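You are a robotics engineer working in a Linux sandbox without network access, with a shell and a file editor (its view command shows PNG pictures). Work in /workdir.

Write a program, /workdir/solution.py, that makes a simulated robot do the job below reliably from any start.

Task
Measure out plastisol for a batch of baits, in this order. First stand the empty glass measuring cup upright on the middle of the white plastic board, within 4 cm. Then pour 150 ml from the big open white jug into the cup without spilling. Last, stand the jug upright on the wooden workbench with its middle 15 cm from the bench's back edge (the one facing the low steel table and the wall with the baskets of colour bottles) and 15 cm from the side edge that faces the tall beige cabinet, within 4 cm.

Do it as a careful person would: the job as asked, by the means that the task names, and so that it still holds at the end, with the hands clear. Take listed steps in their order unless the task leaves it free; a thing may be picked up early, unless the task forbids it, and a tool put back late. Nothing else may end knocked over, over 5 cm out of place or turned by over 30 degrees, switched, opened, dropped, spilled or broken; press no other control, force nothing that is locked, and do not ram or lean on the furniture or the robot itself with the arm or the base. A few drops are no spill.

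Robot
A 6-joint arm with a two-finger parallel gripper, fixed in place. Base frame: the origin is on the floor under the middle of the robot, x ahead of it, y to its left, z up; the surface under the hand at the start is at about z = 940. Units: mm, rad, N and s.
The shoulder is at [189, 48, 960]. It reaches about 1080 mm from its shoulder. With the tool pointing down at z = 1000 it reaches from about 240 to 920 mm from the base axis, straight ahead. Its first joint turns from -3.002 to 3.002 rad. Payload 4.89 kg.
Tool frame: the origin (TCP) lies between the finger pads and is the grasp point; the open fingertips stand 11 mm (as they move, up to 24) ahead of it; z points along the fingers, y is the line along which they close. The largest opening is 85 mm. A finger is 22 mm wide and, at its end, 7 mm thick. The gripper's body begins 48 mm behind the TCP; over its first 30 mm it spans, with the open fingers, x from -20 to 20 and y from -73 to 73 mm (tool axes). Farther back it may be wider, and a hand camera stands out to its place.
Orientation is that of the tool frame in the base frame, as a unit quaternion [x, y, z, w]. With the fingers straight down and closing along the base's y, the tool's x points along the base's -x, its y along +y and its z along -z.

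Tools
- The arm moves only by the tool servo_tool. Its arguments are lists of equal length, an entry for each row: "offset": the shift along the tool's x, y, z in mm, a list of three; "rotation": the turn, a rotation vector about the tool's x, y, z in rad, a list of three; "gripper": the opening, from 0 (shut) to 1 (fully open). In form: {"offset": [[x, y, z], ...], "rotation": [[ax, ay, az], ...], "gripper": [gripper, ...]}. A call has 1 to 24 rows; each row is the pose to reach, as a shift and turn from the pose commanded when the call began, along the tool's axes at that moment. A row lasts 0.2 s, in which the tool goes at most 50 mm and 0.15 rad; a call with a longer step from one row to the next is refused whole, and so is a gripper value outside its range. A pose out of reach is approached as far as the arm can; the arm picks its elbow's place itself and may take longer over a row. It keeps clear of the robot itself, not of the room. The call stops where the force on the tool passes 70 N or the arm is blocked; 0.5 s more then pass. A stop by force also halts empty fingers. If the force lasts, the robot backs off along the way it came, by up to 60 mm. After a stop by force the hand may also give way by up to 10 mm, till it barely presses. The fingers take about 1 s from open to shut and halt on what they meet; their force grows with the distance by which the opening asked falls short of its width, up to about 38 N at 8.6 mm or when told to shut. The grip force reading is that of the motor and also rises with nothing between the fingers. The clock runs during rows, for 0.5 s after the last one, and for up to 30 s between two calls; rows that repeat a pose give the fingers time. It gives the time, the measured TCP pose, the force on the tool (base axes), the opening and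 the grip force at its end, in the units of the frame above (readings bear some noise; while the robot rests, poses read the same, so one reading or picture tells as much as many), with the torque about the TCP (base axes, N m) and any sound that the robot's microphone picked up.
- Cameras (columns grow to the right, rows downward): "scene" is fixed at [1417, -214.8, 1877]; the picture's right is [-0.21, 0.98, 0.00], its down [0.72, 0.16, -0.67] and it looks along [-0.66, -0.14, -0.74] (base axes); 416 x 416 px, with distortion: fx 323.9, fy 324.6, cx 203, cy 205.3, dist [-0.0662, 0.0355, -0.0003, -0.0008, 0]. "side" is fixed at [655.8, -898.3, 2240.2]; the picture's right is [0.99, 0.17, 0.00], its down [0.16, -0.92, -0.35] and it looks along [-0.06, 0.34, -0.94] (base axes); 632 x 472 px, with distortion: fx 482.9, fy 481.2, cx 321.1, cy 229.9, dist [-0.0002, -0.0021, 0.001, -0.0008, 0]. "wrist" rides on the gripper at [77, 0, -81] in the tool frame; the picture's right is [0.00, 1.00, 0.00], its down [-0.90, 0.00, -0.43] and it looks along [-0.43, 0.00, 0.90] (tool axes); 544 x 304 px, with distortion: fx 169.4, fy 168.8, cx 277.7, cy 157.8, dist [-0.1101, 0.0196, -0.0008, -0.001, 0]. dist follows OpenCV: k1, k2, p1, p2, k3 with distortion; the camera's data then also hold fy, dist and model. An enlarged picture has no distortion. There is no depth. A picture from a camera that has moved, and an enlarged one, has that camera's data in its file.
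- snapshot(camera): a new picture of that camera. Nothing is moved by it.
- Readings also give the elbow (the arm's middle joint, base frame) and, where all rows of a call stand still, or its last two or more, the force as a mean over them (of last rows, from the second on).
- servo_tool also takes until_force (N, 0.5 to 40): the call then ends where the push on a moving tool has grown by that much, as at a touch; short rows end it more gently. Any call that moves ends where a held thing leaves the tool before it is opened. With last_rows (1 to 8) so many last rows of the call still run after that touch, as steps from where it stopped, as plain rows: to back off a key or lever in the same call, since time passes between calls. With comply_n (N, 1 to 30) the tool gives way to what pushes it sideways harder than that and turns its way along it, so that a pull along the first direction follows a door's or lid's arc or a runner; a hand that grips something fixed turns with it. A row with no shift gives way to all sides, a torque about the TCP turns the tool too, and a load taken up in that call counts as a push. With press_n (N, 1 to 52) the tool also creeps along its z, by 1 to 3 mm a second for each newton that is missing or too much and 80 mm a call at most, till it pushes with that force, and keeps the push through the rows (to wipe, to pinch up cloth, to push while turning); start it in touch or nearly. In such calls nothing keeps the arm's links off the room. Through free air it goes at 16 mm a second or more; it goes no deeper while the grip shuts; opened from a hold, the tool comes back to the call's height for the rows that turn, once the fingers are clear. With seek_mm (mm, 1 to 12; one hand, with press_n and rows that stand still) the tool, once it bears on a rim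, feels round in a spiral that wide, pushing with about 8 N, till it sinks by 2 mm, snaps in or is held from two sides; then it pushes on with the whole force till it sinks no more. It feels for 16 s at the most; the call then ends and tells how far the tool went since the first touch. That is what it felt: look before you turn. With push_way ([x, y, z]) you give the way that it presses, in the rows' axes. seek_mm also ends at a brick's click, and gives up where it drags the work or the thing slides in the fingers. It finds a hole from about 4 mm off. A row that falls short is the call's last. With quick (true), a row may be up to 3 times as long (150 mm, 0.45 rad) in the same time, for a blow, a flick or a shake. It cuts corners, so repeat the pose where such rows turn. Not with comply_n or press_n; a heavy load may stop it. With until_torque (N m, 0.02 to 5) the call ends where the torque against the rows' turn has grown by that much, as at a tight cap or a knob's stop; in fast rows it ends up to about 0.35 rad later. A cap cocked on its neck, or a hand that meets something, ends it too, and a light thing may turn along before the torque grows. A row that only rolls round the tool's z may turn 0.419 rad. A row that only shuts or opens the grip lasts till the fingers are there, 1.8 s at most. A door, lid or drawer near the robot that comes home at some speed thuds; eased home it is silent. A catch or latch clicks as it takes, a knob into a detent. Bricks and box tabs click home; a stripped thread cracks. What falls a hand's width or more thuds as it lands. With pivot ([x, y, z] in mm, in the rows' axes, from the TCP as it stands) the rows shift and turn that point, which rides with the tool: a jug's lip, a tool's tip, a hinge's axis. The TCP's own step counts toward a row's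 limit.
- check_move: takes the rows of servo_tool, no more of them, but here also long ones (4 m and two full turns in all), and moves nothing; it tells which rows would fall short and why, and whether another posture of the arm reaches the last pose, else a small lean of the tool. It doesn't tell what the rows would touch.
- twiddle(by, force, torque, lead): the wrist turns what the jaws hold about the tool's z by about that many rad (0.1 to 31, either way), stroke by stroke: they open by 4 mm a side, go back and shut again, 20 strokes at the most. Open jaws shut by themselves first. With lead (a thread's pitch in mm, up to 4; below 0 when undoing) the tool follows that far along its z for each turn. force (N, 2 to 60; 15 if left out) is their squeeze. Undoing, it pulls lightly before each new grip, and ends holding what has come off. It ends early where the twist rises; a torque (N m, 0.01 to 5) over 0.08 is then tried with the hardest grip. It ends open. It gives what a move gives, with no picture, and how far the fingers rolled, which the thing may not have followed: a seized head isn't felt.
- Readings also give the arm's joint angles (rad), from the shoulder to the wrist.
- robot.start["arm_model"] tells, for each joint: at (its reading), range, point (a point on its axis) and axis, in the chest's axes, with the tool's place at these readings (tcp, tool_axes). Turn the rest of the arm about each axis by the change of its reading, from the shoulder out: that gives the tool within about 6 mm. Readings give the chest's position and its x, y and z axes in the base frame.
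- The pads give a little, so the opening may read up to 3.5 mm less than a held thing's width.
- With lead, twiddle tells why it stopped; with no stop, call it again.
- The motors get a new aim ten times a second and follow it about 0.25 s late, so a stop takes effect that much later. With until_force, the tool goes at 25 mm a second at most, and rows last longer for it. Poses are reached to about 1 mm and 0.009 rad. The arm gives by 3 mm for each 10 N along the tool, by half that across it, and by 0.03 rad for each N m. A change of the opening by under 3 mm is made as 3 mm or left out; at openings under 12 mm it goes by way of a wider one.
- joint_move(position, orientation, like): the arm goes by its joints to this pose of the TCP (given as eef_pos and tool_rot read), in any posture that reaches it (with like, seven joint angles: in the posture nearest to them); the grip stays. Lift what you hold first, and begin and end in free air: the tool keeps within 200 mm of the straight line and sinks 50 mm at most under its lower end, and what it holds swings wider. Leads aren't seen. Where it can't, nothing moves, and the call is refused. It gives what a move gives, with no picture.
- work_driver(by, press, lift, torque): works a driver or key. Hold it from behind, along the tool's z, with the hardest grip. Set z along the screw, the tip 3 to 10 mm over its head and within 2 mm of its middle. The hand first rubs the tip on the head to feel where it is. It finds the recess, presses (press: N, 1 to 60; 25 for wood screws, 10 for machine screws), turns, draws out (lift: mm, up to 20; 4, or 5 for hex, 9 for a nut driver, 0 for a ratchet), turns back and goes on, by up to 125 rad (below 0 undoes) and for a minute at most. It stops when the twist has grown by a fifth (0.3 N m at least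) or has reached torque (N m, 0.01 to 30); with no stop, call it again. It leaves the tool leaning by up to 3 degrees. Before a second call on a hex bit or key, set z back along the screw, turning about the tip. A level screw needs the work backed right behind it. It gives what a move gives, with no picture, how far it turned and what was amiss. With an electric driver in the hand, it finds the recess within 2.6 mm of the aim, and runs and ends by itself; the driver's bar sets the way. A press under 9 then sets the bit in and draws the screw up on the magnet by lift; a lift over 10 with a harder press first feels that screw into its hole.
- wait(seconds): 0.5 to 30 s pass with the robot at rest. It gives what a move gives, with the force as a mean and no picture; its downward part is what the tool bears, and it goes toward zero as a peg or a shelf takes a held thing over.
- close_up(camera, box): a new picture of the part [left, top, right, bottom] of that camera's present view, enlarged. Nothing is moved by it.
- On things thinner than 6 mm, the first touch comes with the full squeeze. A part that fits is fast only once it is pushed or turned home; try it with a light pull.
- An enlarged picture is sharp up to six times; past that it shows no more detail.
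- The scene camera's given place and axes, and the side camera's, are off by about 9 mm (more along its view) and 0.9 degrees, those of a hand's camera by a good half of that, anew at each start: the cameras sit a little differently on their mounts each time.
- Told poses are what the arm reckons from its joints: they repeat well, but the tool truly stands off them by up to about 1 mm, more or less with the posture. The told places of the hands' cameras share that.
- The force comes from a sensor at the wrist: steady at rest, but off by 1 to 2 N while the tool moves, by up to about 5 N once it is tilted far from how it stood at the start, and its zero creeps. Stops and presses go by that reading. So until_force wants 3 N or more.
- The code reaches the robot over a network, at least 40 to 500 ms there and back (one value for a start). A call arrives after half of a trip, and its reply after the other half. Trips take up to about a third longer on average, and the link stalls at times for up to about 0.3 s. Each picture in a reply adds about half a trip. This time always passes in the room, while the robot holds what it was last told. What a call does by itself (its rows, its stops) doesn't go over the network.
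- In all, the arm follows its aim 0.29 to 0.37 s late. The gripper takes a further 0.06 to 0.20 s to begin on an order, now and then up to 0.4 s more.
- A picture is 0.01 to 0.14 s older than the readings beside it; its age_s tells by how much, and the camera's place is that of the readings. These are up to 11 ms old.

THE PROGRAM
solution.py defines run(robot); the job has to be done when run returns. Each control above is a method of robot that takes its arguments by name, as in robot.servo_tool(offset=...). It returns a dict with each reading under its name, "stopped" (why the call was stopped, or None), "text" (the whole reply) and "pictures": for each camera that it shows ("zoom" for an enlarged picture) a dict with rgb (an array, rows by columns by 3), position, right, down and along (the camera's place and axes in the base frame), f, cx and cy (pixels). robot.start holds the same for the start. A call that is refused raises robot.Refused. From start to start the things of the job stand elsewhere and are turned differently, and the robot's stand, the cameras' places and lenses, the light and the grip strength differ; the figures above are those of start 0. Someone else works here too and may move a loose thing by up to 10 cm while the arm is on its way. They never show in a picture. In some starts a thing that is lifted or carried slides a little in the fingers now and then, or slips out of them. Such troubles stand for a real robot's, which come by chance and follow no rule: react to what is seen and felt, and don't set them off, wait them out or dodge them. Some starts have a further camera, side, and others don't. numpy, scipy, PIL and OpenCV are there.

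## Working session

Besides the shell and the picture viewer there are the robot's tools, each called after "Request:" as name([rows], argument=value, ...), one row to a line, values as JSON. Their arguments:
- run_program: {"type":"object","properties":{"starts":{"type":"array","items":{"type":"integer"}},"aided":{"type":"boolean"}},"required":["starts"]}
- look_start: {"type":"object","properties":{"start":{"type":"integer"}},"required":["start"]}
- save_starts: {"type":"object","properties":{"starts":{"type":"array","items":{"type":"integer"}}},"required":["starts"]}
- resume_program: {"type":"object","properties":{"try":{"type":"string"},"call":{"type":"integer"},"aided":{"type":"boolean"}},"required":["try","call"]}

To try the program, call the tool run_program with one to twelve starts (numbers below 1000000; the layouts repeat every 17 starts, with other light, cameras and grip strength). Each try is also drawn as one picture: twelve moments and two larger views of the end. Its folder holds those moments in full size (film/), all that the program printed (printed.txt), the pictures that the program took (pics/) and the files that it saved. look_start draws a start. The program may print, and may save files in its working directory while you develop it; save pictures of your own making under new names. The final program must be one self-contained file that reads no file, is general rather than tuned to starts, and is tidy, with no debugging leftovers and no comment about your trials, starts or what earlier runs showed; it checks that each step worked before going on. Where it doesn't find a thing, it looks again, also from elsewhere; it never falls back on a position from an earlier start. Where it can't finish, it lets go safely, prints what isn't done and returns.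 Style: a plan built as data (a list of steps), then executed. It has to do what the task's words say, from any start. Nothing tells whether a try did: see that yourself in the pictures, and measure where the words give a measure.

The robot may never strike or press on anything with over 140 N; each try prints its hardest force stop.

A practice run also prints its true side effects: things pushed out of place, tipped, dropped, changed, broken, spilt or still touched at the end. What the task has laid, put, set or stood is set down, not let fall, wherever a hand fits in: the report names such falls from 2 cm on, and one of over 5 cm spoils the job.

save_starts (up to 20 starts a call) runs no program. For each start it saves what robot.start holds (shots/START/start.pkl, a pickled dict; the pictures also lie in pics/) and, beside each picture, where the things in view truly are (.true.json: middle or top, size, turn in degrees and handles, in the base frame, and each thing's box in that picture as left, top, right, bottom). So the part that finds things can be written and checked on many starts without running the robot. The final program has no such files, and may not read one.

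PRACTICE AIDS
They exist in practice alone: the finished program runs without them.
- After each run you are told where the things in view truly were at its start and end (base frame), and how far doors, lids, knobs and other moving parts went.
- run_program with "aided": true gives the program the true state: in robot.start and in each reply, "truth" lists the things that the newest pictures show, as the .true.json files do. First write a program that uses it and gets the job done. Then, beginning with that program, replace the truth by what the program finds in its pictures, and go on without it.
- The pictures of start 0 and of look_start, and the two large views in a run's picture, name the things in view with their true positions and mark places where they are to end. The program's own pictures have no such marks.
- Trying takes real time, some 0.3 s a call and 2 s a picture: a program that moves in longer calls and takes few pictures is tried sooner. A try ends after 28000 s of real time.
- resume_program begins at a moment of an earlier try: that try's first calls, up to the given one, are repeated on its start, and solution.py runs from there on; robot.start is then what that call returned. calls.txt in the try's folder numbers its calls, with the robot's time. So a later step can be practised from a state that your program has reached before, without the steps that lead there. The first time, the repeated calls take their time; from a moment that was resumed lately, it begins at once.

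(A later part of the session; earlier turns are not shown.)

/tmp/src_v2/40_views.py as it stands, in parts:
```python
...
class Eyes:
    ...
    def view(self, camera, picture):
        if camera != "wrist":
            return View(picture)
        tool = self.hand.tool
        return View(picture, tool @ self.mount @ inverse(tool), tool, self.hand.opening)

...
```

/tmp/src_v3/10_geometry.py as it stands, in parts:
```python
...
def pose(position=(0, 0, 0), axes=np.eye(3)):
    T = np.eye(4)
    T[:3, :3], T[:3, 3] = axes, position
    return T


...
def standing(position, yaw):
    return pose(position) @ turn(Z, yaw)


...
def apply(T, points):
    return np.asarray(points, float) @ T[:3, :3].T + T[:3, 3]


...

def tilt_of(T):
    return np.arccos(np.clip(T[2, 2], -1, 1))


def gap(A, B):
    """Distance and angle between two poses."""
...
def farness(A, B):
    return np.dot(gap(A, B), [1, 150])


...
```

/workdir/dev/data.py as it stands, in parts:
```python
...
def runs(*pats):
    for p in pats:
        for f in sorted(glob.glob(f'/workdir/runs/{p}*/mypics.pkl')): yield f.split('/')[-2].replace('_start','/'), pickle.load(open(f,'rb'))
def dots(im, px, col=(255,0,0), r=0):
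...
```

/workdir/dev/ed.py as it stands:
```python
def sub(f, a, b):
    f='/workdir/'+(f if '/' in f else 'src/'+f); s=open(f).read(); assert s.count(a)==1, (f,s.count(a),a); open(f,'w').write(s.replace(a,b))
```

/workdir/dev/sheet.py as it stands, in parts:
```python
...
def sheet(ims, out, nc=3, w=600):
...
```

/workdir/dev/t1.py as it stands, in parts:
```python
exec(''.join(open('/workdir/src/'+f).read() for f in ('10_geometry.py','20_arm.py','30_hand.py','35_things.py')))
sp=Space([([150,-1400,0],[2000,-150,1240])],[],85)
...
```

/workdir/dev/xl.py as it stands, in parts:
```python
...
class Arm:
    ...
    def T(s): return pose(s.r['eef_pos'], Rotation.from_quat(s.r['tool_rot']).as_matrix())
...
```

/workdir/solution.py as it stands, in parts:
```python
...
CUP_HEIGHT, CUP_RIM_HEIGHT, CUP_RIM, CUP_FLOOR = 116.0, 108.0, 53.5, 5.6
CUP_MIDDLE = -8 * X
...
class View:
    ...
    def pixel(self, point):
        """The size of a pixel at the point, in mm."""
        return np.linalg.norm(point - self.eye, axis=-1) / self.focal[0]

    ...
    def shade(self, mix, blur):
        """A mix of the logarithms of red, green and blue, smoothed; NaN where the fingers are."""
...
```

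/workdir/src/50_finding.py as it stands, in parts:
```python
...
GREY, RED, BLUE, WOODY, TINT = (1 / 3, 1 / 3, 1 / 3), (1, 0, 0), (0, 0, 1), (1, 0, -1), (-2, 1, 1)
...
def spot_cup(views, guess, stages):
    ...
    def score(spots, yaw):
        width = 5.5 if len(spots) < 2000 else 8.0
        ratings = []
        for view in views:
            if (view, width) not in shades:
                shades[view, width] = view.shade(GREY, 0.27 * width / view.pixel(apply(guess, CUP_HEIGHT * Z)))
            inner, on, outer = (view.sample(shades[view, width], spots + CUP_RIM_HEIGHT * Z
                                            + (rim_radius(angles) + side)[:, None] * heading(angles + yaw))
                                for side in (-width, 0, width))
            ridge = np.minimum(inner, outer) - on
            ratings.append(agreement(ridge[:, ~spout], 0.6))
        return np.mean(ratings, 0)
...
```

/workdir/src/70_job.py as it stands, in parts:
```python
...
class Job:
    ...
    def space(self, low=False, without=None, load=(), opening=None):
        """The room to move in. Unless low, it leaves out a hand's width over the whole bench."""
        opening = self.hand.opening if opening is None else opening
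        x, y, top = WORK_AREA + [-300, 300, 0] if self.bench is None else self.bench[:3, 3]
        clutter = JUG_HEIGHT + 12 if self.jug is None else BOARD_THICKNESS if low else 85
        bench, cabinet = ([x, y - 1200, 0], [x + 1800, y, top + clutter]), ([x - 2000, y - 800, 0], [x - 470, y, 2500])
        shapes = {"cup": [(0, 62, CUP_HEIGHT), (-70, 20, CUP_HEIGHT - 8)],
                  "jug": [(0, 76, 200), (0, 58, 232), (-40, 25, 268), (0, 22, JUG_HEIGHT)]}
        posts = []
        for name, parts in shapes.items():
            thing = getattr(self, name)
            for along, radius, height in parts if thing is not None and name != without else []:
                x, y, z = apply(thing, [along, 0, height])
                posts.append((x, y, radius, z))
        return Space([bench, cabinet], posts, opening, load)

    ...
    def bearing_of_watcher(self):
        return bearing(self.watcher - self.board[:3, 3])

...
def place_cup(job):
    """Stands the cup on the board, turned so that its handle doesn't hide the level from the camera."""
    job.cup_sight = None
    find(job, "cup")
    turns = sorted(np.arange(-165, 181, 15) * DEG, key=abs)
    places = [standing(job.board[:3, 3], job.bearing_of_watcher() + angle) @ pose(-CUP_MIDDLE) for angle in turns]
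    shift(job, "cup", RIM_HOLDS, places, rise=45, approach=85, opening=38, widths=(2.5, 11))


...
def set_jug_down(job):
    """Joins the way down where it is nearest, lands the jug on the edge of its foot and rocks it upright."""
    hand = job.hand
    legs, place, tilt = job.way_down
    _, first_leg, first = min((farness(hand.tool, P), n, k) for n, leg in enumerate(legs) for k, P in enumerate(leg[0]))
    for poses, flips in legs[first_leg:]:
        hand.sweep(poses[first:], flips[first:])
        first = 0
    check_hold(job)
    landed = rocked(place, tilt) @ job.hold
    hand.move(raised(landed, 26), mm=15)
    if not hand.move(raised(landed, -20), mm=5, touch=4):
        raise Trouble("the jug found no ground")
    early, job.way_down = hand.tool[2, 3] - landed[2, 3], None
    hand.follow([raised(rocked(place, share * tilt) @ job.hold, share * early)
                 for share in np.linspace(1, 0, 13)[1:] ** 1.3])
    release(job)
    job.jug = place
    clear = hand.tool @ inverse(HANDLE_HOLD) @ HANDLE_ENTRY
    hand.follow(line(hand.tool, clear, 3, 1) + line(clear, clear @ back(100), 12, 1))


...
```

```bash
cd /workdir && cat src/80_pour.py src/90_plan.py; cat dev/stub.py dev/ed.py dev/d3.py dev/mk.py
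```

```text
# ---------------------------------------------------------------- pouring

class Pour:
    """Tilts the jug over the cup, and follows the amount by turns with the camera and the force sensor."""

    STEP, BACK, STEEPEST = 1.1 * DEG, 7 * DEG, 128 * DEG
    LAG = 0.55

    def __init__(self, job):
        self.job, self.hand = job, job.hand
        self.azimuth, self.roll = pouring_line(job)
        # A fuller jug begins to run sooner.
        self.tilt = max(np.clip(112.5 - 2 * job.jug_weight, 94, 101) * DEG, job.dry_tilt)
        self.hand.move(self.tilted(0), mm=22, rad=0.07)
        began = self.hand.time
        self.weight = [self.hand.weigh() for _ in range(2)][-1]
        self.weighing_time = (self.hand.time - began) / 2
        self.trip = max(self.weighing_time - 1, 0.04)
        self.picture_time = 1.5 * self.trip + 0.03
        self.gauge, self.flow = Gauge(self.picture(), job.cup, job.amount), Flow(job.amount)
        self.weighings = 2
        # The moment that the flow's guesses stand for, and the one at which the next call will arrive.
        self.then = self.now = self.hand.time + self.trip + self.picture_time

    def tilted(self, change, roll_share=1.0):
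        return pouring(self.job.cup, self.azimuth, self.tilt + change, roll_share * self.roll, self.job.hold)

    def picture(self):
        return self.job.eyes.close_up("scene", apply(self.job.cup, 50 * Z), 108)

    def advance(self, moment):
        self.flow.run(moment - self.then)
        self.then = max(moment, self.then)

    def pause(self, seconds):
        time.sleep(max(seconds, 0))
        self.now += max(seconds, 0)

    def look(self):
        view = self.picture()
        self.advance(self.now - view.picture["age_s"])
        self.flow.see(self.gauge.read(view))
        self.now += self.picture_time

    def weigh(self):
        before, self.weight = self.weight, self.hand.weigh()
        self.advance(self.hand.time - 0.4)
        self.flow.weigh(before - self.weight, 0.05 if self.weighings else 0.35)
        self.weighings += 1
        self.now = self.hand.time + self.trip

    def steepen(self):
        self.tilt += self.STEP
        self.hand.follow([self.tilted(0)])
        self.advance(self.hand.time - 0.85 + self.LAG)
        self.flow.swell()
        self.weighings, self.now = 0, self.hand.time + self.trip

    def coax(self):
        """Tilts further and rolls the jug to and fro, since liquid at rest clings and then gushes."""
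        self.tilt += self.STEP * (TARGET_ML - self.flow.amount) / 50
        self.hand.follow([self.tilted(0, share) for share in (0.65, 0.3, 0.2, 0.6, 1)])
        self.advance(self.hand.time - 0.9)
        self.flow.may_splash(15)
        self.flow.may_start(0.4)
        self.weighings, self.now = 0, self.hand.time + self.trip

    def stream(self):
        """Keeps the stream running, and tilts back just before the amount is reached."""
        while self.tilt < self.STEEPEST:
            left = self.then + self.flow.seconds_until(TARGET_ML) - self.now - self.LAG
            running = self.flow.rate > 1.5
            if left < max(self.picture_time, 0.3) + 0.1:
                self.pause(left)
                break
            if not running and self.flow.amount > TARGET_ML - 30:
                break
            if not running and self.weighings:
                self.coax()
            elif running and left > 3.5 and self.flow.rate < (18 if self.weighings else 12):
                self.steepen()
            elif left > self.weighing_time + self.picture_time + 0.5:
                self.weigh()
            else:
                self.pause(0.3 - self.picture_time)
            self.look()
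        self.advance(self.now + self.LAG)
        self.settle([])

    def dip(self):
        """Lets a splash more out."""
        if self.flow.rate < 15:
            self.tilt += self.STEP
            self.flow.swell()
        rows = int(np.clip(self.flow.seconds_until(TARGET_ML) / 0.2, 2, 8))
        self.flow.may_splash(80)
        self.settle([self.tilted(-share * self.BACK) for share in (0.6, 0.2)] + [self.tilted(0)] * rows)

    def settle(self, poses):
        """Runs through the poses, tilts back so that the stream breaks off, and reads the amount."""
        self.hand.follow(poses + [self.tilted(-self.BACK)])
        self.flow.break_off()
        self.hand.weigh(1.5)
        self.flow.see(self.gauge.read(self.picture()))


def pour(job):
    """Pours the amount, and ends with the jug level over the cup again."""
    sight = sight_from_afar(job)
    if sight.max() + job.cup_sight.max() - (sight + job.cup_sight).max() > 0.55:
        job.cup_sight = None
        raise Trouble("the cup has been moved")
    over, pouring_now = job.hand.tool, Pour(job)
    try:
        pouring_now.stream()
        for _ in range(5):
            if TARGET_ML - 60 < pouring_now.flow.amount < TARGET_ML - 12:
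                pouring_now.dip()
    finally:
        job.amount, job.dry_tilt = pouring_now.flow.amount, pouring_now.tilt - Pour.BACK
        job.poured = job.amount > TARGET_ML - TOLERANCE_ML
    job.hand.move(over, mm=22, rad=0.1)
    check_hold(job)


# ---------------------------------------------------------------- the plan

def check_result(job):
    """Measures where the jug and the cup stand, and takes the hand away."""
    find(job, "jug")
    find(job, "cup")
    job.hand.travel(SURVEY_POSES[-1], job.space())
    job.checked = True


def let_go(job):
    """Stands what is held on the bench, opens the fingers and draws the hand back."""
    hand = job.hand
    hand.weigh()
    if job.held and hand.opening > 2:
        if job.way_down:
            set_jug_down(job)
            return
        hand.move(raised(hand.tool, -70), mm=4, touch=6)
    if job.held:
        setattr(job, job.held, job.grounded(hand.tool @ inverse(job.hold) @ pose(job.hold[2, 3] * Z)))
    release(job)
    if job.bench is not None:
        space = Space(job.space(True).boxes, [], hand.opening)
        ways = [hand.tool @ back(distance) for distance in (85, 60, 40)]
        flip = np.sign(hand.joints[4])
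        hand.move(next((way for way in ways if space.allows([way], flip, 0)), hand.tool), mm=12)


def cup_miss(job):
    return np.linalg.norm((apply(job.cup, CUP_MIDDLE) - job.board[:3, 3])[:2])


def jug_miss(job):
    return np.linalg.norm((job.jug[:3, 3] - apply(job.bench, JUG_PLACE))[:2])


Step = namedtuple("Step", "name act done")
PLAN = [
    Step("find the bench, the board, the cup and the jug", survey,
         lambda job: all(thing is not None for thing in (job.bench, job.board, job.cup, job.jug))),
    Step("stand the cup on the middle of the board", place_cup,
         lambda job: job.cup is not None and cup_miss(job) < 20),
    Step("check where the cup stands", check_cup, lambda job: job.cup_sight is not None),
    Step("bring the jug over the cup", fetch_jug, lambda job: job.poured or job.held == "jug"),
    Step("pour 150 ml into the cup", pour, lambda job: job.poured),
    Step("stand the jug 15 cm from the bench's back and side edges", place_jug,
         lambda job: job.poured and not job.held and job.jug is not None and jug_miss(job) < 22),
    Step("check both places and take the hand away", check_result, lambda job: job.checked),
]
TRIES = 6


def attempt(robot, job, name, act):
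    try:
        act(job)
    except (Trouble, robot.Refused) as trouble:
        print(f"Could not {name}: {trouble}.")
        return False
    return True


def steps_left(job):
    return [step for step in PLAN if not step.done(job)]


def report(job):
    left = [step.name for step in steps_left(job)]
    if job.amount > TARGET_ML + TOLERANCE_ML:
        left.append("keep to 150 ml")
    if left:
        print(f"Not done: {'; '.join(left)}. The cup holds about {job.amount:.0f} ml.")
    else:
        print(f"Done: about {job.amount:.0f} ml poured; the cup stands {cup_miss(job):.0f} mm "
              f"and the jug {jug_miss(job):.0f} mm from their places.")


def run(robot):
    """Does the first step that is not done, until none is left or one has failed too often."""
    job, tries = Job(robot), Counter()

    def hand_freed():
        return any(attempt(robot, job, "let go", let_go) for _ in range(3)) or not job.held

    while steps_left(job):
        step = steps_left(job)[0]
        tries[step.name] += 1
        if tries[step.name] > TRIES:
            break
        if not attempt(robot, job, step.name, step.act) and not hand_freed():
            break
    if job.held:
        hand_freed()
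    report(job)
import pickle
JUG, CUP = 'plastisol jug', 'measuring cup'
def true_jug(t):
    T = t[JUG]; y = T['yaw'] * DEG; return standing(np.r_[T['centre'][:2], T['foot_top_z'][0]], y)
def true_cup(t):
    T = t[CUP]; y = T['yaw'] * DEG; return standing(np.r_[T['centre'][:2], T['foot_top_z'][0]] + 19 * heading(y), y)
class Rec:
    """Records everything that passes."""
    def __init__(s, robot):
        s.robot = robot; s.start = robot.start; s.Refused = robot.Refused; s.truth = {}; s.pics = []; s.log = []; s.tag = ''; s.note(robot.start, 'start', {})
    def note(s, r, name, kw):
        for x in r.get('truth') or []:
            if x['name'] in (JUG, CUP, 'white board', 'workbench top', 'plastic board'): s.truth[x['name']] = x
        if 'eef_pos' in r: s.T = pose(r['eef_pos'], Rotation.from_quat(r['tool_rot']).as_matrix()); s.r = r
        s.log.append(dict(name=name, tag=s.tag, T=s.T, truth=dict(s.truth), **{k: r.get(k) for k in ('time', 'mean force', 'contact_force', 'wrist_torque', 'opening', 'gripper_force', 'stopped', 'joint angles')}))
        if name in ('snapshot', 'close_up'):
            s.pics.append(dict(list(r['pictures'].values())[0], tag=s.tag, cam=kw['camera'], kind=name, T=s.T, truth=dict(s.truth), time=s.r['time'], opening=s.r['opening']))
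        return r
    def __getattr__(s, name): return lambda **kw: s.note(getattr(s.robot, name)(**kw), name, kw)
    def save(s): pickle.dump(s.pics, open('mypics.pkl', 'wb')); pickle.dump(s.log, open('log.pkl', 'wb'))
def read_marks(job):
    R = job.hand.robot
    R.tag = 'marks'; job.hand.grip(85); sp = job.space(True); c = apply(job.cup, 36 * Z); best = []
    for az in range(0, 360, 10):
        eye = c + 215 * heading(az * DEG) + 30 * Z
        T = facing(eye, c - eye, -Z) @ inverse(CAMERA_ON_TOOL); q = joints_for(T, 1)
        if sp.room(q)[0] > 12 and q[4] > 0.35: best.append((abs(np.cos(az * DEG - yaw_of(job.cup))), az, T))
    if best: job.hand.travel(min(best)[2], sp); job.eyes.close_up('wrist', c + 15 * Z, 75)
def sub(f, a, b):
    f='/workdir/'+(f if '/' in f else 'src/'+f); s=open(f).read(); assert s.count(a)==1, (f,s.count(a),a); open(f,'w').write(s.replace(a,b))
# ---- development wrapper: records and prints, uses truth only for reporting
_run = run
def run(robot):
    R = Rec(robot); G = globals(); np.set_printoptions(suppress=True, precision=1)
    def wrap_fn(name, after, tag=None, owner=None):
        f = getattr(owner, name) if owner else G[name]
        def g(*a, **k):
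            if tag: R.tag = tag if isinstance(tag, str) else tag(*a)
            r = f(*a, **k)
            if after: print(after(r, *a), end=' ')
            return r
        if owner: setattr(owner, name, g)
        else: G[name] = g
    def err(T, name):
        if T is None: return 'None'
        if CUP not in R.truth or JUG not in R.truth: return '%s %.0f' % (T[:2, 3].round(), yaw_of(T) / DEG)
        t = (true_cup if name == 'cup' else true_jug)(R.truth); return 'e%s %.0f' % ((T - t)[:2, 3].round(), wrap(yaw_of(T) - yaw_of(t)) / DEG)
    for n, s in dict(spot_bench='B', spot_board='b', spot_cup='c', spot_jug_body='j', spot_jug_mouth='m', spot_jug_handle='h').items(): pass
    wrap_fn('find', None, lambda job, name: name)
    wrap_fn('confirm', None, lambda job, name: 'near ' + name)
    wrap_fn('lift', lambda r, *a: 'W%.1f' % r)
    def true_sag(T):
        if JUG not in R.truth: return ''
        t = R.truth[JUG]; c, h = apply(inverse(T), [t['centre'], t['handles'][0]]); ss = np.arange(-16, 25, .5) * DEG
        return '/%.0f,%.0f' % (ss[np.argmin([abs(apply(inverse(sagged(s)), [-2, 0, 144])[0] - c[0]) for s in ss])] / DEG, h[2])
    wrap_fn('check_hold', None, 'hold')
    wrap_fn('spot_hold', lambda r, v, *a: 's%.0f%s' % (r[0][0] / DEG, true_sag(v.tool)))
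    wrap_fn('sight_from_afar', lambda r, job: ('' if job.cup_sight is None else 'd%.2f' % (r.max() + job.cup_sight.max() - (r + job.cup_sight).max())), 'afar')
    wrap_fn('__init__', lambda r, p, job: '\nPOUR az %.0f/%.0f cam %.0f el %.0f cupyaw %.0f trip %.2f grip %.0f t%.0f' % (p.azimuth / DEG, p.roll / DEG, job.bearing_of_watcher() / DEG, np.arcsin(unit(job.watcher - job.cup[:3, 3])[2]) / DEG, yaw_of(job.cup) / DEG, p.trip, job.hand.readings['gripper_force'], job.hand.time), 'empty', Pour)
    last = {}
    def rd(r, g, v): last['g'] = '%.0f' % max(Gauge.AMOUNTS[np.argmin(r)], 0)
    f = Gauge.read
    def read(g, v): r = f(g, v); rd(r, g, v); return r
    Gauge.read = read
    def st(r, p, *a): R.pics[-1].update(cup=p.job.cup, est=(p.then, p.flow.amount, p.flow.rate)); return '%.0f+%.0f(%s)' % (p.flow.amount, p.flow.rate, last['g']) if p.flow.amount > 12 or p.flow.rate else '.'
    wrap_fn('look', st, 'pour', Pour); wrap_fn('settle', lambda *a: 'END ' + st(*a), 'back', Pour)
    wrap_fn('steepen', lambda r, p: '|%.0f' % (p.tilt / DEG), None, Pour); wrap_fn('coax', lambda r, p: '~%.0f' % (p.tilt / DEG), None, Pour); wrap_fn('dip', lambda r, p: 'dip%.0f' % (p.tilt / DEG), None, Pour)
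    wrap_fn('break_off', lambda r, f: 'stop%.0f' % f.amount, None, Flow)
    jobs = []; wrap_fn('__init__', lambda r, j, *a: jobs.append(j) or '', 'survey', Job)
    try:
        _run(R); job = jobs[0]; pass
        R.tag = 'end'; job.eyes.close_up('scene', apply(job.cup, 50 * Z), 108); R.pics[-1].update(cup=job.cup); read_marks(job); R.pics[-1].update(cup=job.cup, mount=job.eyes.mount)
    except Exception:
        import traceback; print(traceback.format_exc()[-900:])
    finally: R.save()
"""true amounts from the low wrist picture"""
from data import *
import os, json
def marks(p):
    v=wv(p,p.get('mount',np.eye(4))); cup=p['cup']; floor=apply(cup,CUP_FLOOR*Z); s=np.linspace(-1,1,150)
    a=bearing(v.eye-floor)+s*45*DEG
    def un(LV,off):
        l=(LV[:,None]+off)[...,None]; px=v.project(floor+inner_radius(l)*heading(a)+l*Z).astype(np.float32)
        return cv2.remap(v.rgb,px[...,0],px[...,1],cv2.INTER_LINEAR)
    LV=np.arange(-8,6,0.2); best=(-9,)
    for sl in np.arange(-2,2.1,.25):
      for cu in (-1.5,-1,-.5,0,.5):
        L=np.log(un(LV,sl*s+cu*s*s)+12).mean((1,2)); g=ndimage.gaussian_filter1d(L,1,order=1)*3+np.minimum.reduce([np.roll(L,-k) for k in range(3,22)])-np.mean([np.roll(L,k) for k in range(2,7)],0); g[-22:]=g[:7]=-9
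        best=max(best,(g.max(),LV[g.argmax()],sl,cu))
    LV=np.arange(-6,44,0.2); off=best[1]+2.3+best[2]*s+best[3]*s*s*(1-LV[:,None]/56)
    im=un(LV,off); L=np.log(im+12); red=ndimage.maximum_filter(L[...,0]-L[...,1]>0.25,9)
    g=ndimage.gaussian_filter(L.mean(-1),(2,4),order=(1,0)); g[red]=0
    up=np.tanh(g/0.004).sum(1)/((~red).sum(1)+20)
    pk=[k for k in range(5,len(LV)-5) if LV[k]>12 and up[k]==up[k-5:k+6].max() and up[k]>0.5]
    return im,LV,LV[pk[0]] if pk else 0
if __name__=='__main__':
    T=json.load(open('true.json')) if os.path.exists('true.json') else {}; ims=[]
    for n,P in runs(*sys.argv[1:]):
        if not P or P[-1]['tag']!='marks' or 'cup' not in P[-1] or P[-1]['cam']!='wrist': continue
        im,LV,top=marks(P[-1]); im=np.ascontiguousarray(im.astype(np.uint8)[::-1])
        for ml in (100,130,140,150,160,170,200):
            r=len(LV)-1-np.argmin(abs(millilitres(LV)-ml)); w=16 if ml%50==0 else 7; cv2.line(im,(0,r),(w,r),(0,0,255)); cv2.line(im,(150-w,r),(150,r),(0,0,255))
        T[n]=round(float(millilitres(top))); cv2.putText(im,'%s %d'%(n,T[n]),(2,205),0,.5,(0,0,255)); ims.append(im); print(n,T[n],end='; ')
    sheet(ims,'/workdir/v/m.png',12,150)
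```

```bash
cd /workdir/dev && python - <<'E'
from ed import sub
sub('10_geometry.py','''def tilt_of(T):
    return np.arccos(np.clip(T[2, 2], -1, 1))


''','')
open('stub.py','a').write('''def tilt_of(T):
    return np.arccos(np.clip(T[2, 2], -1, 1))
''')
sub('70_job.py','''        bench, cabinet = ([x, y - 1200, 0], [x + 1800, y, top + clutter]), ([x - 2000, y - 800, 0], [x - 470, y, 2500])
''','''        bench = ([x, y - 1200, 0], [x + 1800, y, top + clutter])
        cabinet = ([x - 2000, y - 800, 0], [x - 470, y, 2500])
''')
sub('70_job.py','''    places = [standing(job.board[:3, 3], job.bearing_of_watcher() + angle) @ pose(-CUP_MIDDLE) for angle in turns]
''','''    places = [standing(job.board[:3, 3], job.bearing_of_watcher() + angle) @ pose(-CUP_MIDDLE)
              for angle in turns]
''')
sub('70_job.py','''    _, first_leg, first = min((farness(hand.tool, P), n, k) for n, leg in enumerate(legs) for k, P in enumerate(leg[0]))
''','''    _, first_leg, first = min((farness(hand.tool, P), n, k)
                              for n, leg in enumerate(legs) for k, P in enumerate(leg[0]))
''')
sub('50_finding.py','''                shades[view, width] = view.shade(GREY, 0.27 * width / view.pixel(apply(guess, CUP_HEIGHT * Z)))
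''','''                blur = 0.27 * width / view.pixel(apply(guess, CUP_HEIGHT * Z))
                shades[view, width] = view.shade(GREY, blur)
''')
E
cd .. && ./mk.sh && python -c "import solution; print('ok')" && python -m pyflakes solution.py 2>&1 | head; cp -r src /tmp/src_v4
```

```text
ok
python3.13: No module named pyflakes
```

Request:
run_program(starts=[200,201,202,203,204,205,206,207,208,209,210,211])

```text
start 200: the program ran to its end; ended at 187 s after 131 calls; force stops 0; side effects: none; picture: runs/059_start200/film.png
truly, at the start (base frame, mm): measuring cup middle [320.0, -450.0, 998.0], turned 0.0 degrees; white board top [730.0, -322.0, 950.0], turned 0.0 degrees; plastisol jug middle [395.0, -292.0, 1084.0], turned -98.0 degrees; workbench top top [720.0, -580.0, 940.0], turned 0.0 degrees; black stonefly middle [339.0, -656.0, 947.0], turned 50.0 degrees
truly, at the end (base frame, mm): measuring cup middle [736.0, -318.0, 1009.0], turned -108.0 degrees; white board top [730.0, -322.0, 950.0], turned 0.0 degrees; plastisol jug middle [376.0, -358.0, 1084.0], turned -152.0 degrees; workbench top top [720.0, -580.0, 940.0], turned 0.0 degrees
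Could not stand the cup on the middle of the board: the cup has been moved.
Done: about 148 ml poured; the cup stands 9 mm and the jug 9 mm from their places.

start 201: the program ran to its end; ended at 207 s after 150 calls; force stops 0; side effects: none; picture: runs/059_start201/film.png
truly, at the start (base frame, mm): measuring cup middle [270.0, -500.0, 998.0], turned 0.0 degrees; white board top [680.0, -372.0, 950.0], turned 0.0 degrees; plastisol jug middle [261.0, -323.0, 1084.0], turned -10.0 degrees; workbench top top [670.0, -630.0, 940.0], turned 0.0 degrees
truly, at the end (base frame, mm): measuring cup middle [671.0, -369.0, 1009.0], turned 6.0 degrees; white board top [680.0, -372.0, 950.0], turned 0.0 degrees; plastisol jug middle [333.0, -405.0, 1084.0], turned -150.0 degrees; workbench top top [670.0, -630.0, 940.0], turned 0.0 degrees; plastic board middle [680.0, -372.0, 945.0], turned 0.0 degrees
Could not stand the cup on the middle of the board: the cup has been moved.
Could not bring the jug over the cup: the jug does not stand ready.
Done: about 145 ml poured; the cup stands 3 mm and the jug 3 mm from their places.

start 202: the program ran to its end; ended at 163 s after 112 calls; force stops 0; side effects: none; picture: runs/059_start202/film.png
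truly, at the start (base frame, mm): measuring cup middle [370.0, -500.0, 998.0], turned 0.0 degrees; white board top [780.0, -372.0, 950.0], turned 0.0 degrees; plastisol jug middle [424.0, -345.0, 1084.0], turned 83.0 degrees; workbench top top [770.0, -630.0, 940.0], turned 0.0 degrees
truly, at the end (base frame, mm): measuring cup middle [787.0, -369.0, 1009.0], turned -133.0 degrees; white board top [780.0, -372.0, 950.0], turned 0.0 degrees; plastisol jug middle [432.0, -408.0, 1084.0], turned -164.0 degrees; workbench top top [770.0, -630.0, 940.0], turned 0.0 degrees
Done: about 148 ml poured; the cup stands 11 mm and the jug 4 mm from their places.

start 203: the program ran to its end; ended at 186 s after 133 calls; force stops 0; side effects: none; picture: runs/059_start203/film.png
truly, at the start (base frame, mm): measuring cup middle [296.0, -515.0, 998.0], turned 0.0 degrees; white board top [730.0, -372.0, 950.0], turned 0.0 degrees; plastisol jug middle [388.0, -343.0, 1084.0], turned -94.0 degrees; workbench top top [720.0, -630.0, 940.0], turned 0.0 degrees; brown stonefly middle [392.0, -700.0, 947.0], turned 170.0 degrees
truly, at the end (base frame, mm): measuring cup middle [724.0, -365.0, 1009.0], turned -73.0 degrees; white board top [730.0, -372.0, 950.0], turned 0.0 degrees; plastisol jug middle [382.0, -404.0, 1084.0], turned -151.0 degrees; workbench top top [720.0, -630.0, 940.0], turned 0.0 degrees
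Could not bring the jug over the cup: stopped in row 14: the held thing left the tool; the commanded pose is now the measured one.
Done: about 148 ml poured; the cup stands 7 mm and the jug 3 mm from their places.

start 204: the program ran to its end; ended at 182 s after 132 calls; force stops 0; side effects: none; picture: runs/059_start204/film.png
truly, at the start (base frame, mm): measuring cup middle [270.0, -500.0, 998.0], turned 0.0 degrees; white board top [680.0, -372.0, 950.0], turned 0.0 degrees; plastisol jug middle [261.0, -314.0, 1084.0], turned 4.0 degrees; workbench top top [670.0, -630.0, 940.0], turned 0.0 degrees
truly, at the end (base frame, mm): measuring cup middle [680.0, -363.0, 1009.0], turned -72.0 degrees; white board top [680.0, -372.0, 950.0], turned 0.0 degrees; plastisol jug middle [330.0, -402.0, 1084.0], turned -151.0 degrees; workbench top top [670.0, -630.0, 940.0], turned 0.0 degrees; plastic board middle [680.0, -372.0, 945.0], turned 0.0 degrees
Could not stand the cup on the middle of the board: the cup has been moved.
Done: about 147 ml poured; the cup stands 5 mm and the jug 1 mm from their places.

start 205: the program ran to its end; ended at 167 s after 117 calls; force stops 0; side effects: none; picture: runs/059_start205/film.png
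truly, at the start (base frame, mm): measuring cup middle [320.0, -500.0, 998.0], turned 0.0 degrees; white board top [730.0, -372.0, 950.0], turned 0.0 degrees; plastisol jug middle [400.0, -326.0, 1084.0], turned -15.0 degrees; workbench top top [720.0, -630.0, 940.0], turned 0.0 degrees
truly, at the end (base frame, mm): measuring cup middle [739.0, -368.0, 1009.0], turned -137.0 degrees; white board top [730.0, -372.0, 950.0], turned 0.0 degrees; plastisol jug middle [382.0, -405.0, 1084.0], turned -164.0 degrees; workbench top top [720.0, -630.0, 940.0], turned 0.0 degrees
Done: about 146 ml poured; the cup stands 5 mm and the jug 2 mm from their places.

start 206: the program ran to its end; ended at 188 s after 124 calls; force stops 0; side effects: none; picture: runs/059_start206/film.png
truly, at the start (base frame, mm): measuring cup middle [370.0, -500.0, 998.0], turned 0.0 degrees; white board top [780.0, -372.0, 950.0], turned 0.0 degrees; plastisol jug middle [387.0, -324.0, 1084.0], turned 7.0 degrees; workbench top top [770.0, -630.0, 940.0], turned 0.0 degrees
truly, at the end (base frame, mm): measuring cup middle [779.0, -365.0, 1009.0], turned -90.0 degrees; white board top [780.0, -372.0, 950.0], turned 0.0 degrees; plastisol jug middle [432.0, -403.0, 1084.0], turned -164.0 degrees; workbench top top [770.0, -630.0, 940.0], turned 0.0 degrees
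Could not stand the cup on the middle of the board: the cup has been moved.
Done: about 144 ml poured; the cup stands 11 mm and the jug 2 mm from their places.

start 207: the program ran to its end; ended at 174 s after 112 calls; force stops 0; side effects: none; picture: runs/059_start207/film.png
truly, at the start (base frame, mm): measuring cup middle [370.0, -550.0, 998.0], turned 0.0 degrees; white board top [780.0, -422.0, 950.0], turned 0.0 degrees; plastisol jug middle [394.0, -376.0, 1084.0], turned 7.0 degrees; workbench top top [770.0, -680.0, 940.0], turned 0.0 degrees
truly, at the end (base frame, mm): measuring cup middle [788.0, -419.0, 1009.0], turned -148.0 degrees; white board top [780.0, -422.0, 950.0], turned 0.0 degrees; plastisol jug middle [432.0, -456.0, 1084.0], turned -165.0 degrees; workbench top top [770.0, -680.0, 940.0], turned 0.0 degrees
Done: about 156 ml poured; the cup stands 10 mm and the jug 4 mm from their places.

start 208: the program ran to its end; ended at 160 s after 117 calls; force stops 0; side effects: none; picture: runs/059_start208/film.png
truly, at the start (base frame, mm): measuring cup middle [370.0, -500.0, 998.0], turned 0.0 degrees; white board top [780.0, -372.0, 950.0], turned 0.0 degrees; plastisol jug middle [364.0, -325.0, 1084.0], turned -77.0 degrees; workbench top top [770.0, -630.0, 940.0], turned 0.0 degrees; packet of beads middle [-262.0, -444.0, 1479.0], turned 90.0 degrees; parts cabinet row seven fourth drawer middle [-283.0, -514.0, 1487.0], slid to 0.0 (shut 0.0, open 112.0); parts cabinet row seven third drawer middle [-283.0, -585.0, 1487.0], slid to 0.0 (shut 0.0, open 112.0); parts cabinet row seven fifth drawer middle [-283.0, -444.0, 1487.0], slid to -0.0 (shut 0.0, open 112.0); parts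 cabinet row seven second drawer middle [-283.0, -656.0, 1487.0], slid to 0.0 (shut 0.0, open 112.0); parts cabinet row six fourth drawer middle [-283.0, -514.0, 1549.0], slid to 0.0 (shut 0.0, open 112.0); parts cabinet row six third drawer middle [-283.0, -585.0, 1549.0], slid to 0.0 (shut 0.0, open 112.0); parts cabinet row six fifth drawer middle [-283.0, -444.0, 1549.0], slid to 0.0 (shut 0.0, open 112.0)
truly, at the end (base frame, mm): measuring cup middle [780.0, -364.0, 1009.0], turned -63.0 degrees; white board top [780.0, -372.0, 950.0], turned 0.0 degrees; plastisol jug middle [433.0, -405.0, 1084.0], turned -165.0 degrees; workbench top top [770.0, -630.0, 940.0], turned 0.0 degrees
truly, parts that move: parts cabinet row seven fourth drawer slides from 0 (shut) to 112 (open) mm: 0 at the start, 0 to 0 on the way, 0 at the end; parts cabinet row seven third drawer slides from 0 (shut) to 112 (open) mm: 0 at the start, 0 to 0 on the way, 0 at the end; parts cabinet row seven fifth drawer slides from 0 (shut) to 112 (open) mm: -0 at the start, -0 to -0 on the way, -0 at the end; parts cabinet row seven second drawer slides from 0 (shut) to 112 (open) mm: 0 at the start, 0 to 0 on the way, 0 at the end; parts cabinet row six fourth drawer slides from 0 (shut) to 112 (open) mm: 0 at the start, 0 to 0 on the way, 0 at the end; parts cabinet row six third drawer slides from 0 (shut) to 112 (open) mm: 0 at the start, 0 to 0 on the way, 0 at the end; parts cabinet row six fifth drawer slides from 0 (shut) to 112 (open) mm: 0 at the start, 0 to 0 on the way, 0 at the end
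Done: about 150 ml poured; the cup stands 8 mm and the jug 2 mm from their places.

start 209: the program ran to its end; ended at 193 s after 124 calls; force stops 0; side effects: none; picture: runs/059_start209/film.png
truly, at the start (base frame, mm): measuring cup middle [320.0, -550.0, 998.0], turned 0.0 degrees; white board top [730.0, -422.0, 950.0], turned 0.0 degrees; plastisol jug middle [349.0, -374.0, 1084.0], turned -93.0 degrees; workbench top top [720.0, -680.0, 940.0], turned 0.0 degrees
truly, at the end (base frame, mm): measuring cup middle [734.0, -416.0, 1009.0], turned -118.0 degrees; white board top [730.0, -422.0, 950.0], turned 0.0 degrees; plastisol jug middle [382.0, -452.0, 1084.0], turned -165.0 degrees; workbench top top [720.0, -680.0, 940.0], turned 0.0 degrees
Could not bring the jug over the cup: stopped in row 17: the held thing left the tool; the commanded pose is now the measured one.
Done: about 148 ml poured; the cup stands 10 mm and the jug 2 mm from their places.

start 210: the program ran to its end; ended at 221 s after 109 calls; force stops 0; side effects: none; picture: runs/059_start210/film.png
truly, at the start (base frame, mm): measuring cup middle [320.0, -500.0, 998.0], turned 0.0 degrees; white board top [730.0, -372.0, 950.0], turned 0.0 degrees; plastisol jug middle [407.0, -336.0, 1084.0], turned 3.0 degrees; workbench top top [720.0, -630.0, 940.0], turned 0.0 degrees
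truly, at the end (base frame, mm): measuring cup middle [737.0, -367.0, 1009.0], turned -136.0 degrees; white board top [730.0, -372.0, 950.0], turned 0.0 degrees; plastisol jug middle [386.0, -406.0, 1084.0], turned -165.0 degrees; workbench top top [720.0, -630.0, 940.0], turned 0.0 degrees
Done: about 155 ml poured; the cup stands 5 mm and the jug 3 mm from their places.

start 211: the program ran to its end; ended at 172 s after 128 calls; force stops 0; side effects: none; picture: runs/059_start211/film.png
truly, at the start (base frame, mm): measuring cup middle [270.0, -450.0, 998.0], turned 0.0 degrees; white board top [680.0, -322.0, 950.0], turned 0.0 degrees; plastisol jug middle [287.0, -286.0, 1084.0], turned 17.0 degrees; workbench top top [670.0, -580.0, 940.0], turned 0.0 degrees
truly, at the end (base frame, mm): measuring cup middle [660.0, -313.0, 1009.0], turned -11.0 degrees; white board top [680.0, -322.0, 950.0], turned 0.0 degrees; plastisol jug middle [334.0, -356.0, 1084.0], turned -135.0 degrees; workbench top top [670.0, -580.0, 940.0], turned 0.0 degrees; plastic board middle [680.0, -322.0, 945.0], turned 0.0 degrees
Could not stand the cup on the middle of the board: the fingers met the cup on their way in.
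Done: about 146 ml poured; the cup stands 10 mm and the jug 2 mm from their places.
```

```bash
cd /workdir && ls runs/059_start200 runs/059_start200/pics runs/059_start200/film | head -130; cat dev/sheet.py; cat dev/pick.py
```

```text
runs/059_start200:
calls.txt
film
film.png
pics
printed.txt
solution.py

runs/059_start200/film:
00_0s.png
01_11s.png
02_30s.png
03_41s.png
04_62s.png
05_74s.png
06_91s.png
07_103s.png
08_127s.png
09_142s.png
10_170s.png
11_187s.png

runs/059_start200/pics:
000_scene.json
000_scene.png
000_side.json
000_side.png
000_wrist.json
000_wrist.png
003_wrist.json
003_wrist.png
008_wrist.json
008_wrist.png
012_wrist.json
012_wrist.png
015_wrist.json
015_wrist.png
016_zoom.json
016_zoom.png
023_wrist.json
023_wrist.png
029_wrist.json
029_wrist.png
030_zoom.json
030_zoom.png
033_wrist.json
033_wrist.png
034_zoom.json
034_zoom.png
038_wrist.json
038_wrist.png
053_wrist.json
053_wrist.png
054_zoom.json
054_zoom.png
055_zoom.json
055_zoom.png
058_wrist.json
058_wrist.png
059_zoom.json
059_zoom.png
069_wrist.json
069_wrist.png
082_wrist.json
082_wrist.png
083_zoom.json
083_zoom.png
092_wrist.json
092_wrist.png
101_wrist.json
101_wrist.png
103_wrist.json
103_wrist.png
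106_wrist.json
106_wrist.png
107_zoom.json
107_zoom.png
111_zoom.json
111_zoom.png
114_zoom.json
114_zoom.png
116_zoom.json
116_zoom.png
118_zoom.json
118_zoom.png
120_zoom.json
120_zoom.png
123_zoom.json
123_zoom.png
124_zoom.json
124_zoom.png
125_zoom.json
125_zoom.png
127_zoom.json
127_zoom.png
128_zoom.json
128_zoom.png
129_zoom.json
129_zoom.png
130_zoom.json
130_zoom.png
131_zoom.json
131_zoom.png
132_zoom.json
132_zoom.png
133_zoom.json
133_zoom.png
136_zoom.json
136_zoom.png
139_wrist.json
139_wrist.png
143_wrist.json
143_wrist.png
152_wrist.json
152_wrist.png
153_zoom.json
153_zoom.png
155_wrist.json
155_wrist.png
156_zoom.json
156_zoom.png
import pickle, cv2, numpy as np, sys, glob
def sheet(ims, out, nc=3, w=600):
    rows = []
    ims = [cv2.resize(np.ascontiguousarray(i), (w, int(i.shape[0] * w / i.shape[1])), interpolation=cv2.INTER_CUBIC if w > i.shape[1] else cv2.INTER_AREA) for i in ims]
    for i in range(0, len(ims), nc):
        r = ims[i:i + nc]; h = max(x.shape[0] for x in r)
        row = np.zeros((h, w * nc, 3), np.uint8)
        for k, x in enumerate(r): row[:x.shape[0], k * w:(k + 1) * w] = x
        rows.append(row)
    cv2.imwrite(out, np.vstack(rows)[:, :, ::-1])
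if __name__ == '__main__':
    nc, w = int(sys.argv[1]), int(sys.argv[2]); ims = []
    for d in sys.argv[3:]:
        if d.endswith('.png'): ims.append(cv2.imread(d)[:, :, ::-1])
        else: ims += [p['rgb'] for p in pickle.load(open(glob.glob(f'/workdir/runs/{d}*/mypics.pkl')[0], 'rb'))]
    sheet(ims, '/workdir/v/a.png', nc, w)
import pickle, sys, glob
sys.path.insert(0,'/workdir/dev')
from sheet import sheet
nc,w=int(sys.argv[1]),int(sys.argv[2]); tags=sys.argv[3].split(','); kind=sys.argv[4]; ims=[]
for d in sys.argv[5:]:
    for f in sorted(glob.glob(f'/workdir/runs/{d}/mypics.pkl')):
        ims+=[p['rgb'] for p in pickle.load(open(f,'rb')) if p['tag'] in tags and kind in ('any',p.get('kind'))]
print(len(ims)); sheet(ims,'/workdir/v/a.png',nc,w)
```

View /workdir/runs/059_start203/film.png

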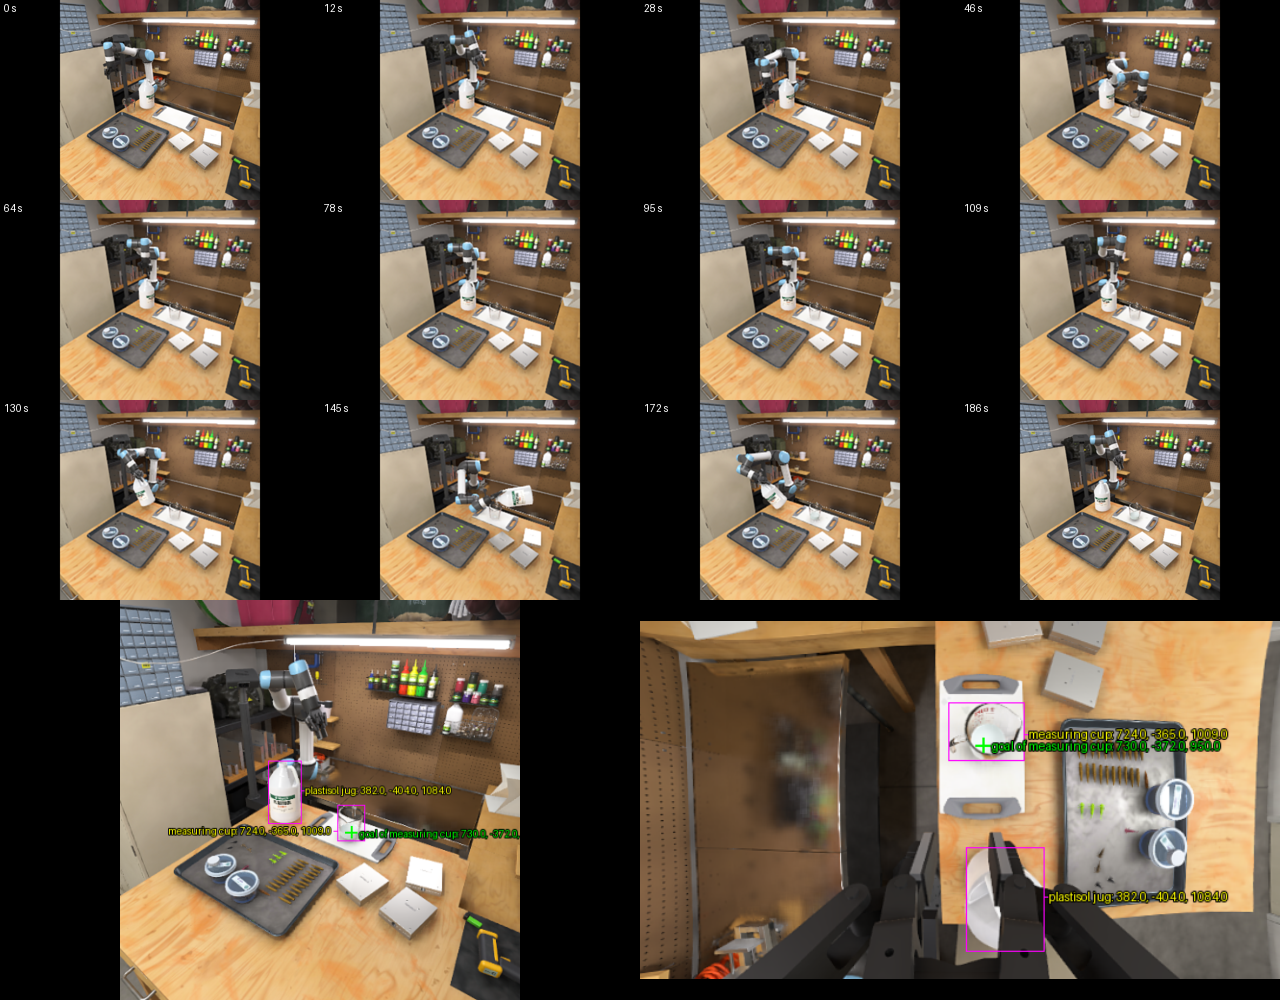

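```bash
cd /workdir && cat > dev/last.py <<'E'
import sys, glob, json, cv2, numpy as np
sys.path.insert(0,'/workdir/dev')
from sheet import sheet
ims=[]; tops=[]
for d in sorted(sum((glob.glob(f'/workdir/runs/{p}*') for p in sys.argv[1:]),[])):
    sc=json.load(open(d+'/pics/000_scene.json'))['position']
    zs=sorted(glob.glob(d+'/pics/*_zoom.json'))
    z=[f for f in zs if np.allclose(json.load(open(f))['position'],sc,atol=1)]
    for lst,f in ((ims,z[-1]),(tops,zs[-1])):
        im=cv2.imread(f[:-4]+'png'); im=cv2.resize(im,(400,400*im.shape[0]//im.shape[1]),interpolation=cv2.INTER_AREA); cv2.putText(im,d.split('start')[-1],(4,22),0,.8,(255,0,0),2); lst.append(im[:,:,::-1])
sheet(ims,'/workdir/v/a.png',4,380); sheet(tops,'/workdir/v/b.png',4,380)
E
python dev/last.py 059 && tail -5 runs/059_start200/calls.txt
```

```text
127 182.3 s close_up
128 184.3 s joint_move
129 184.5 s snapshot
130 184.9 s close_up
131 186.6 s joint_move
```

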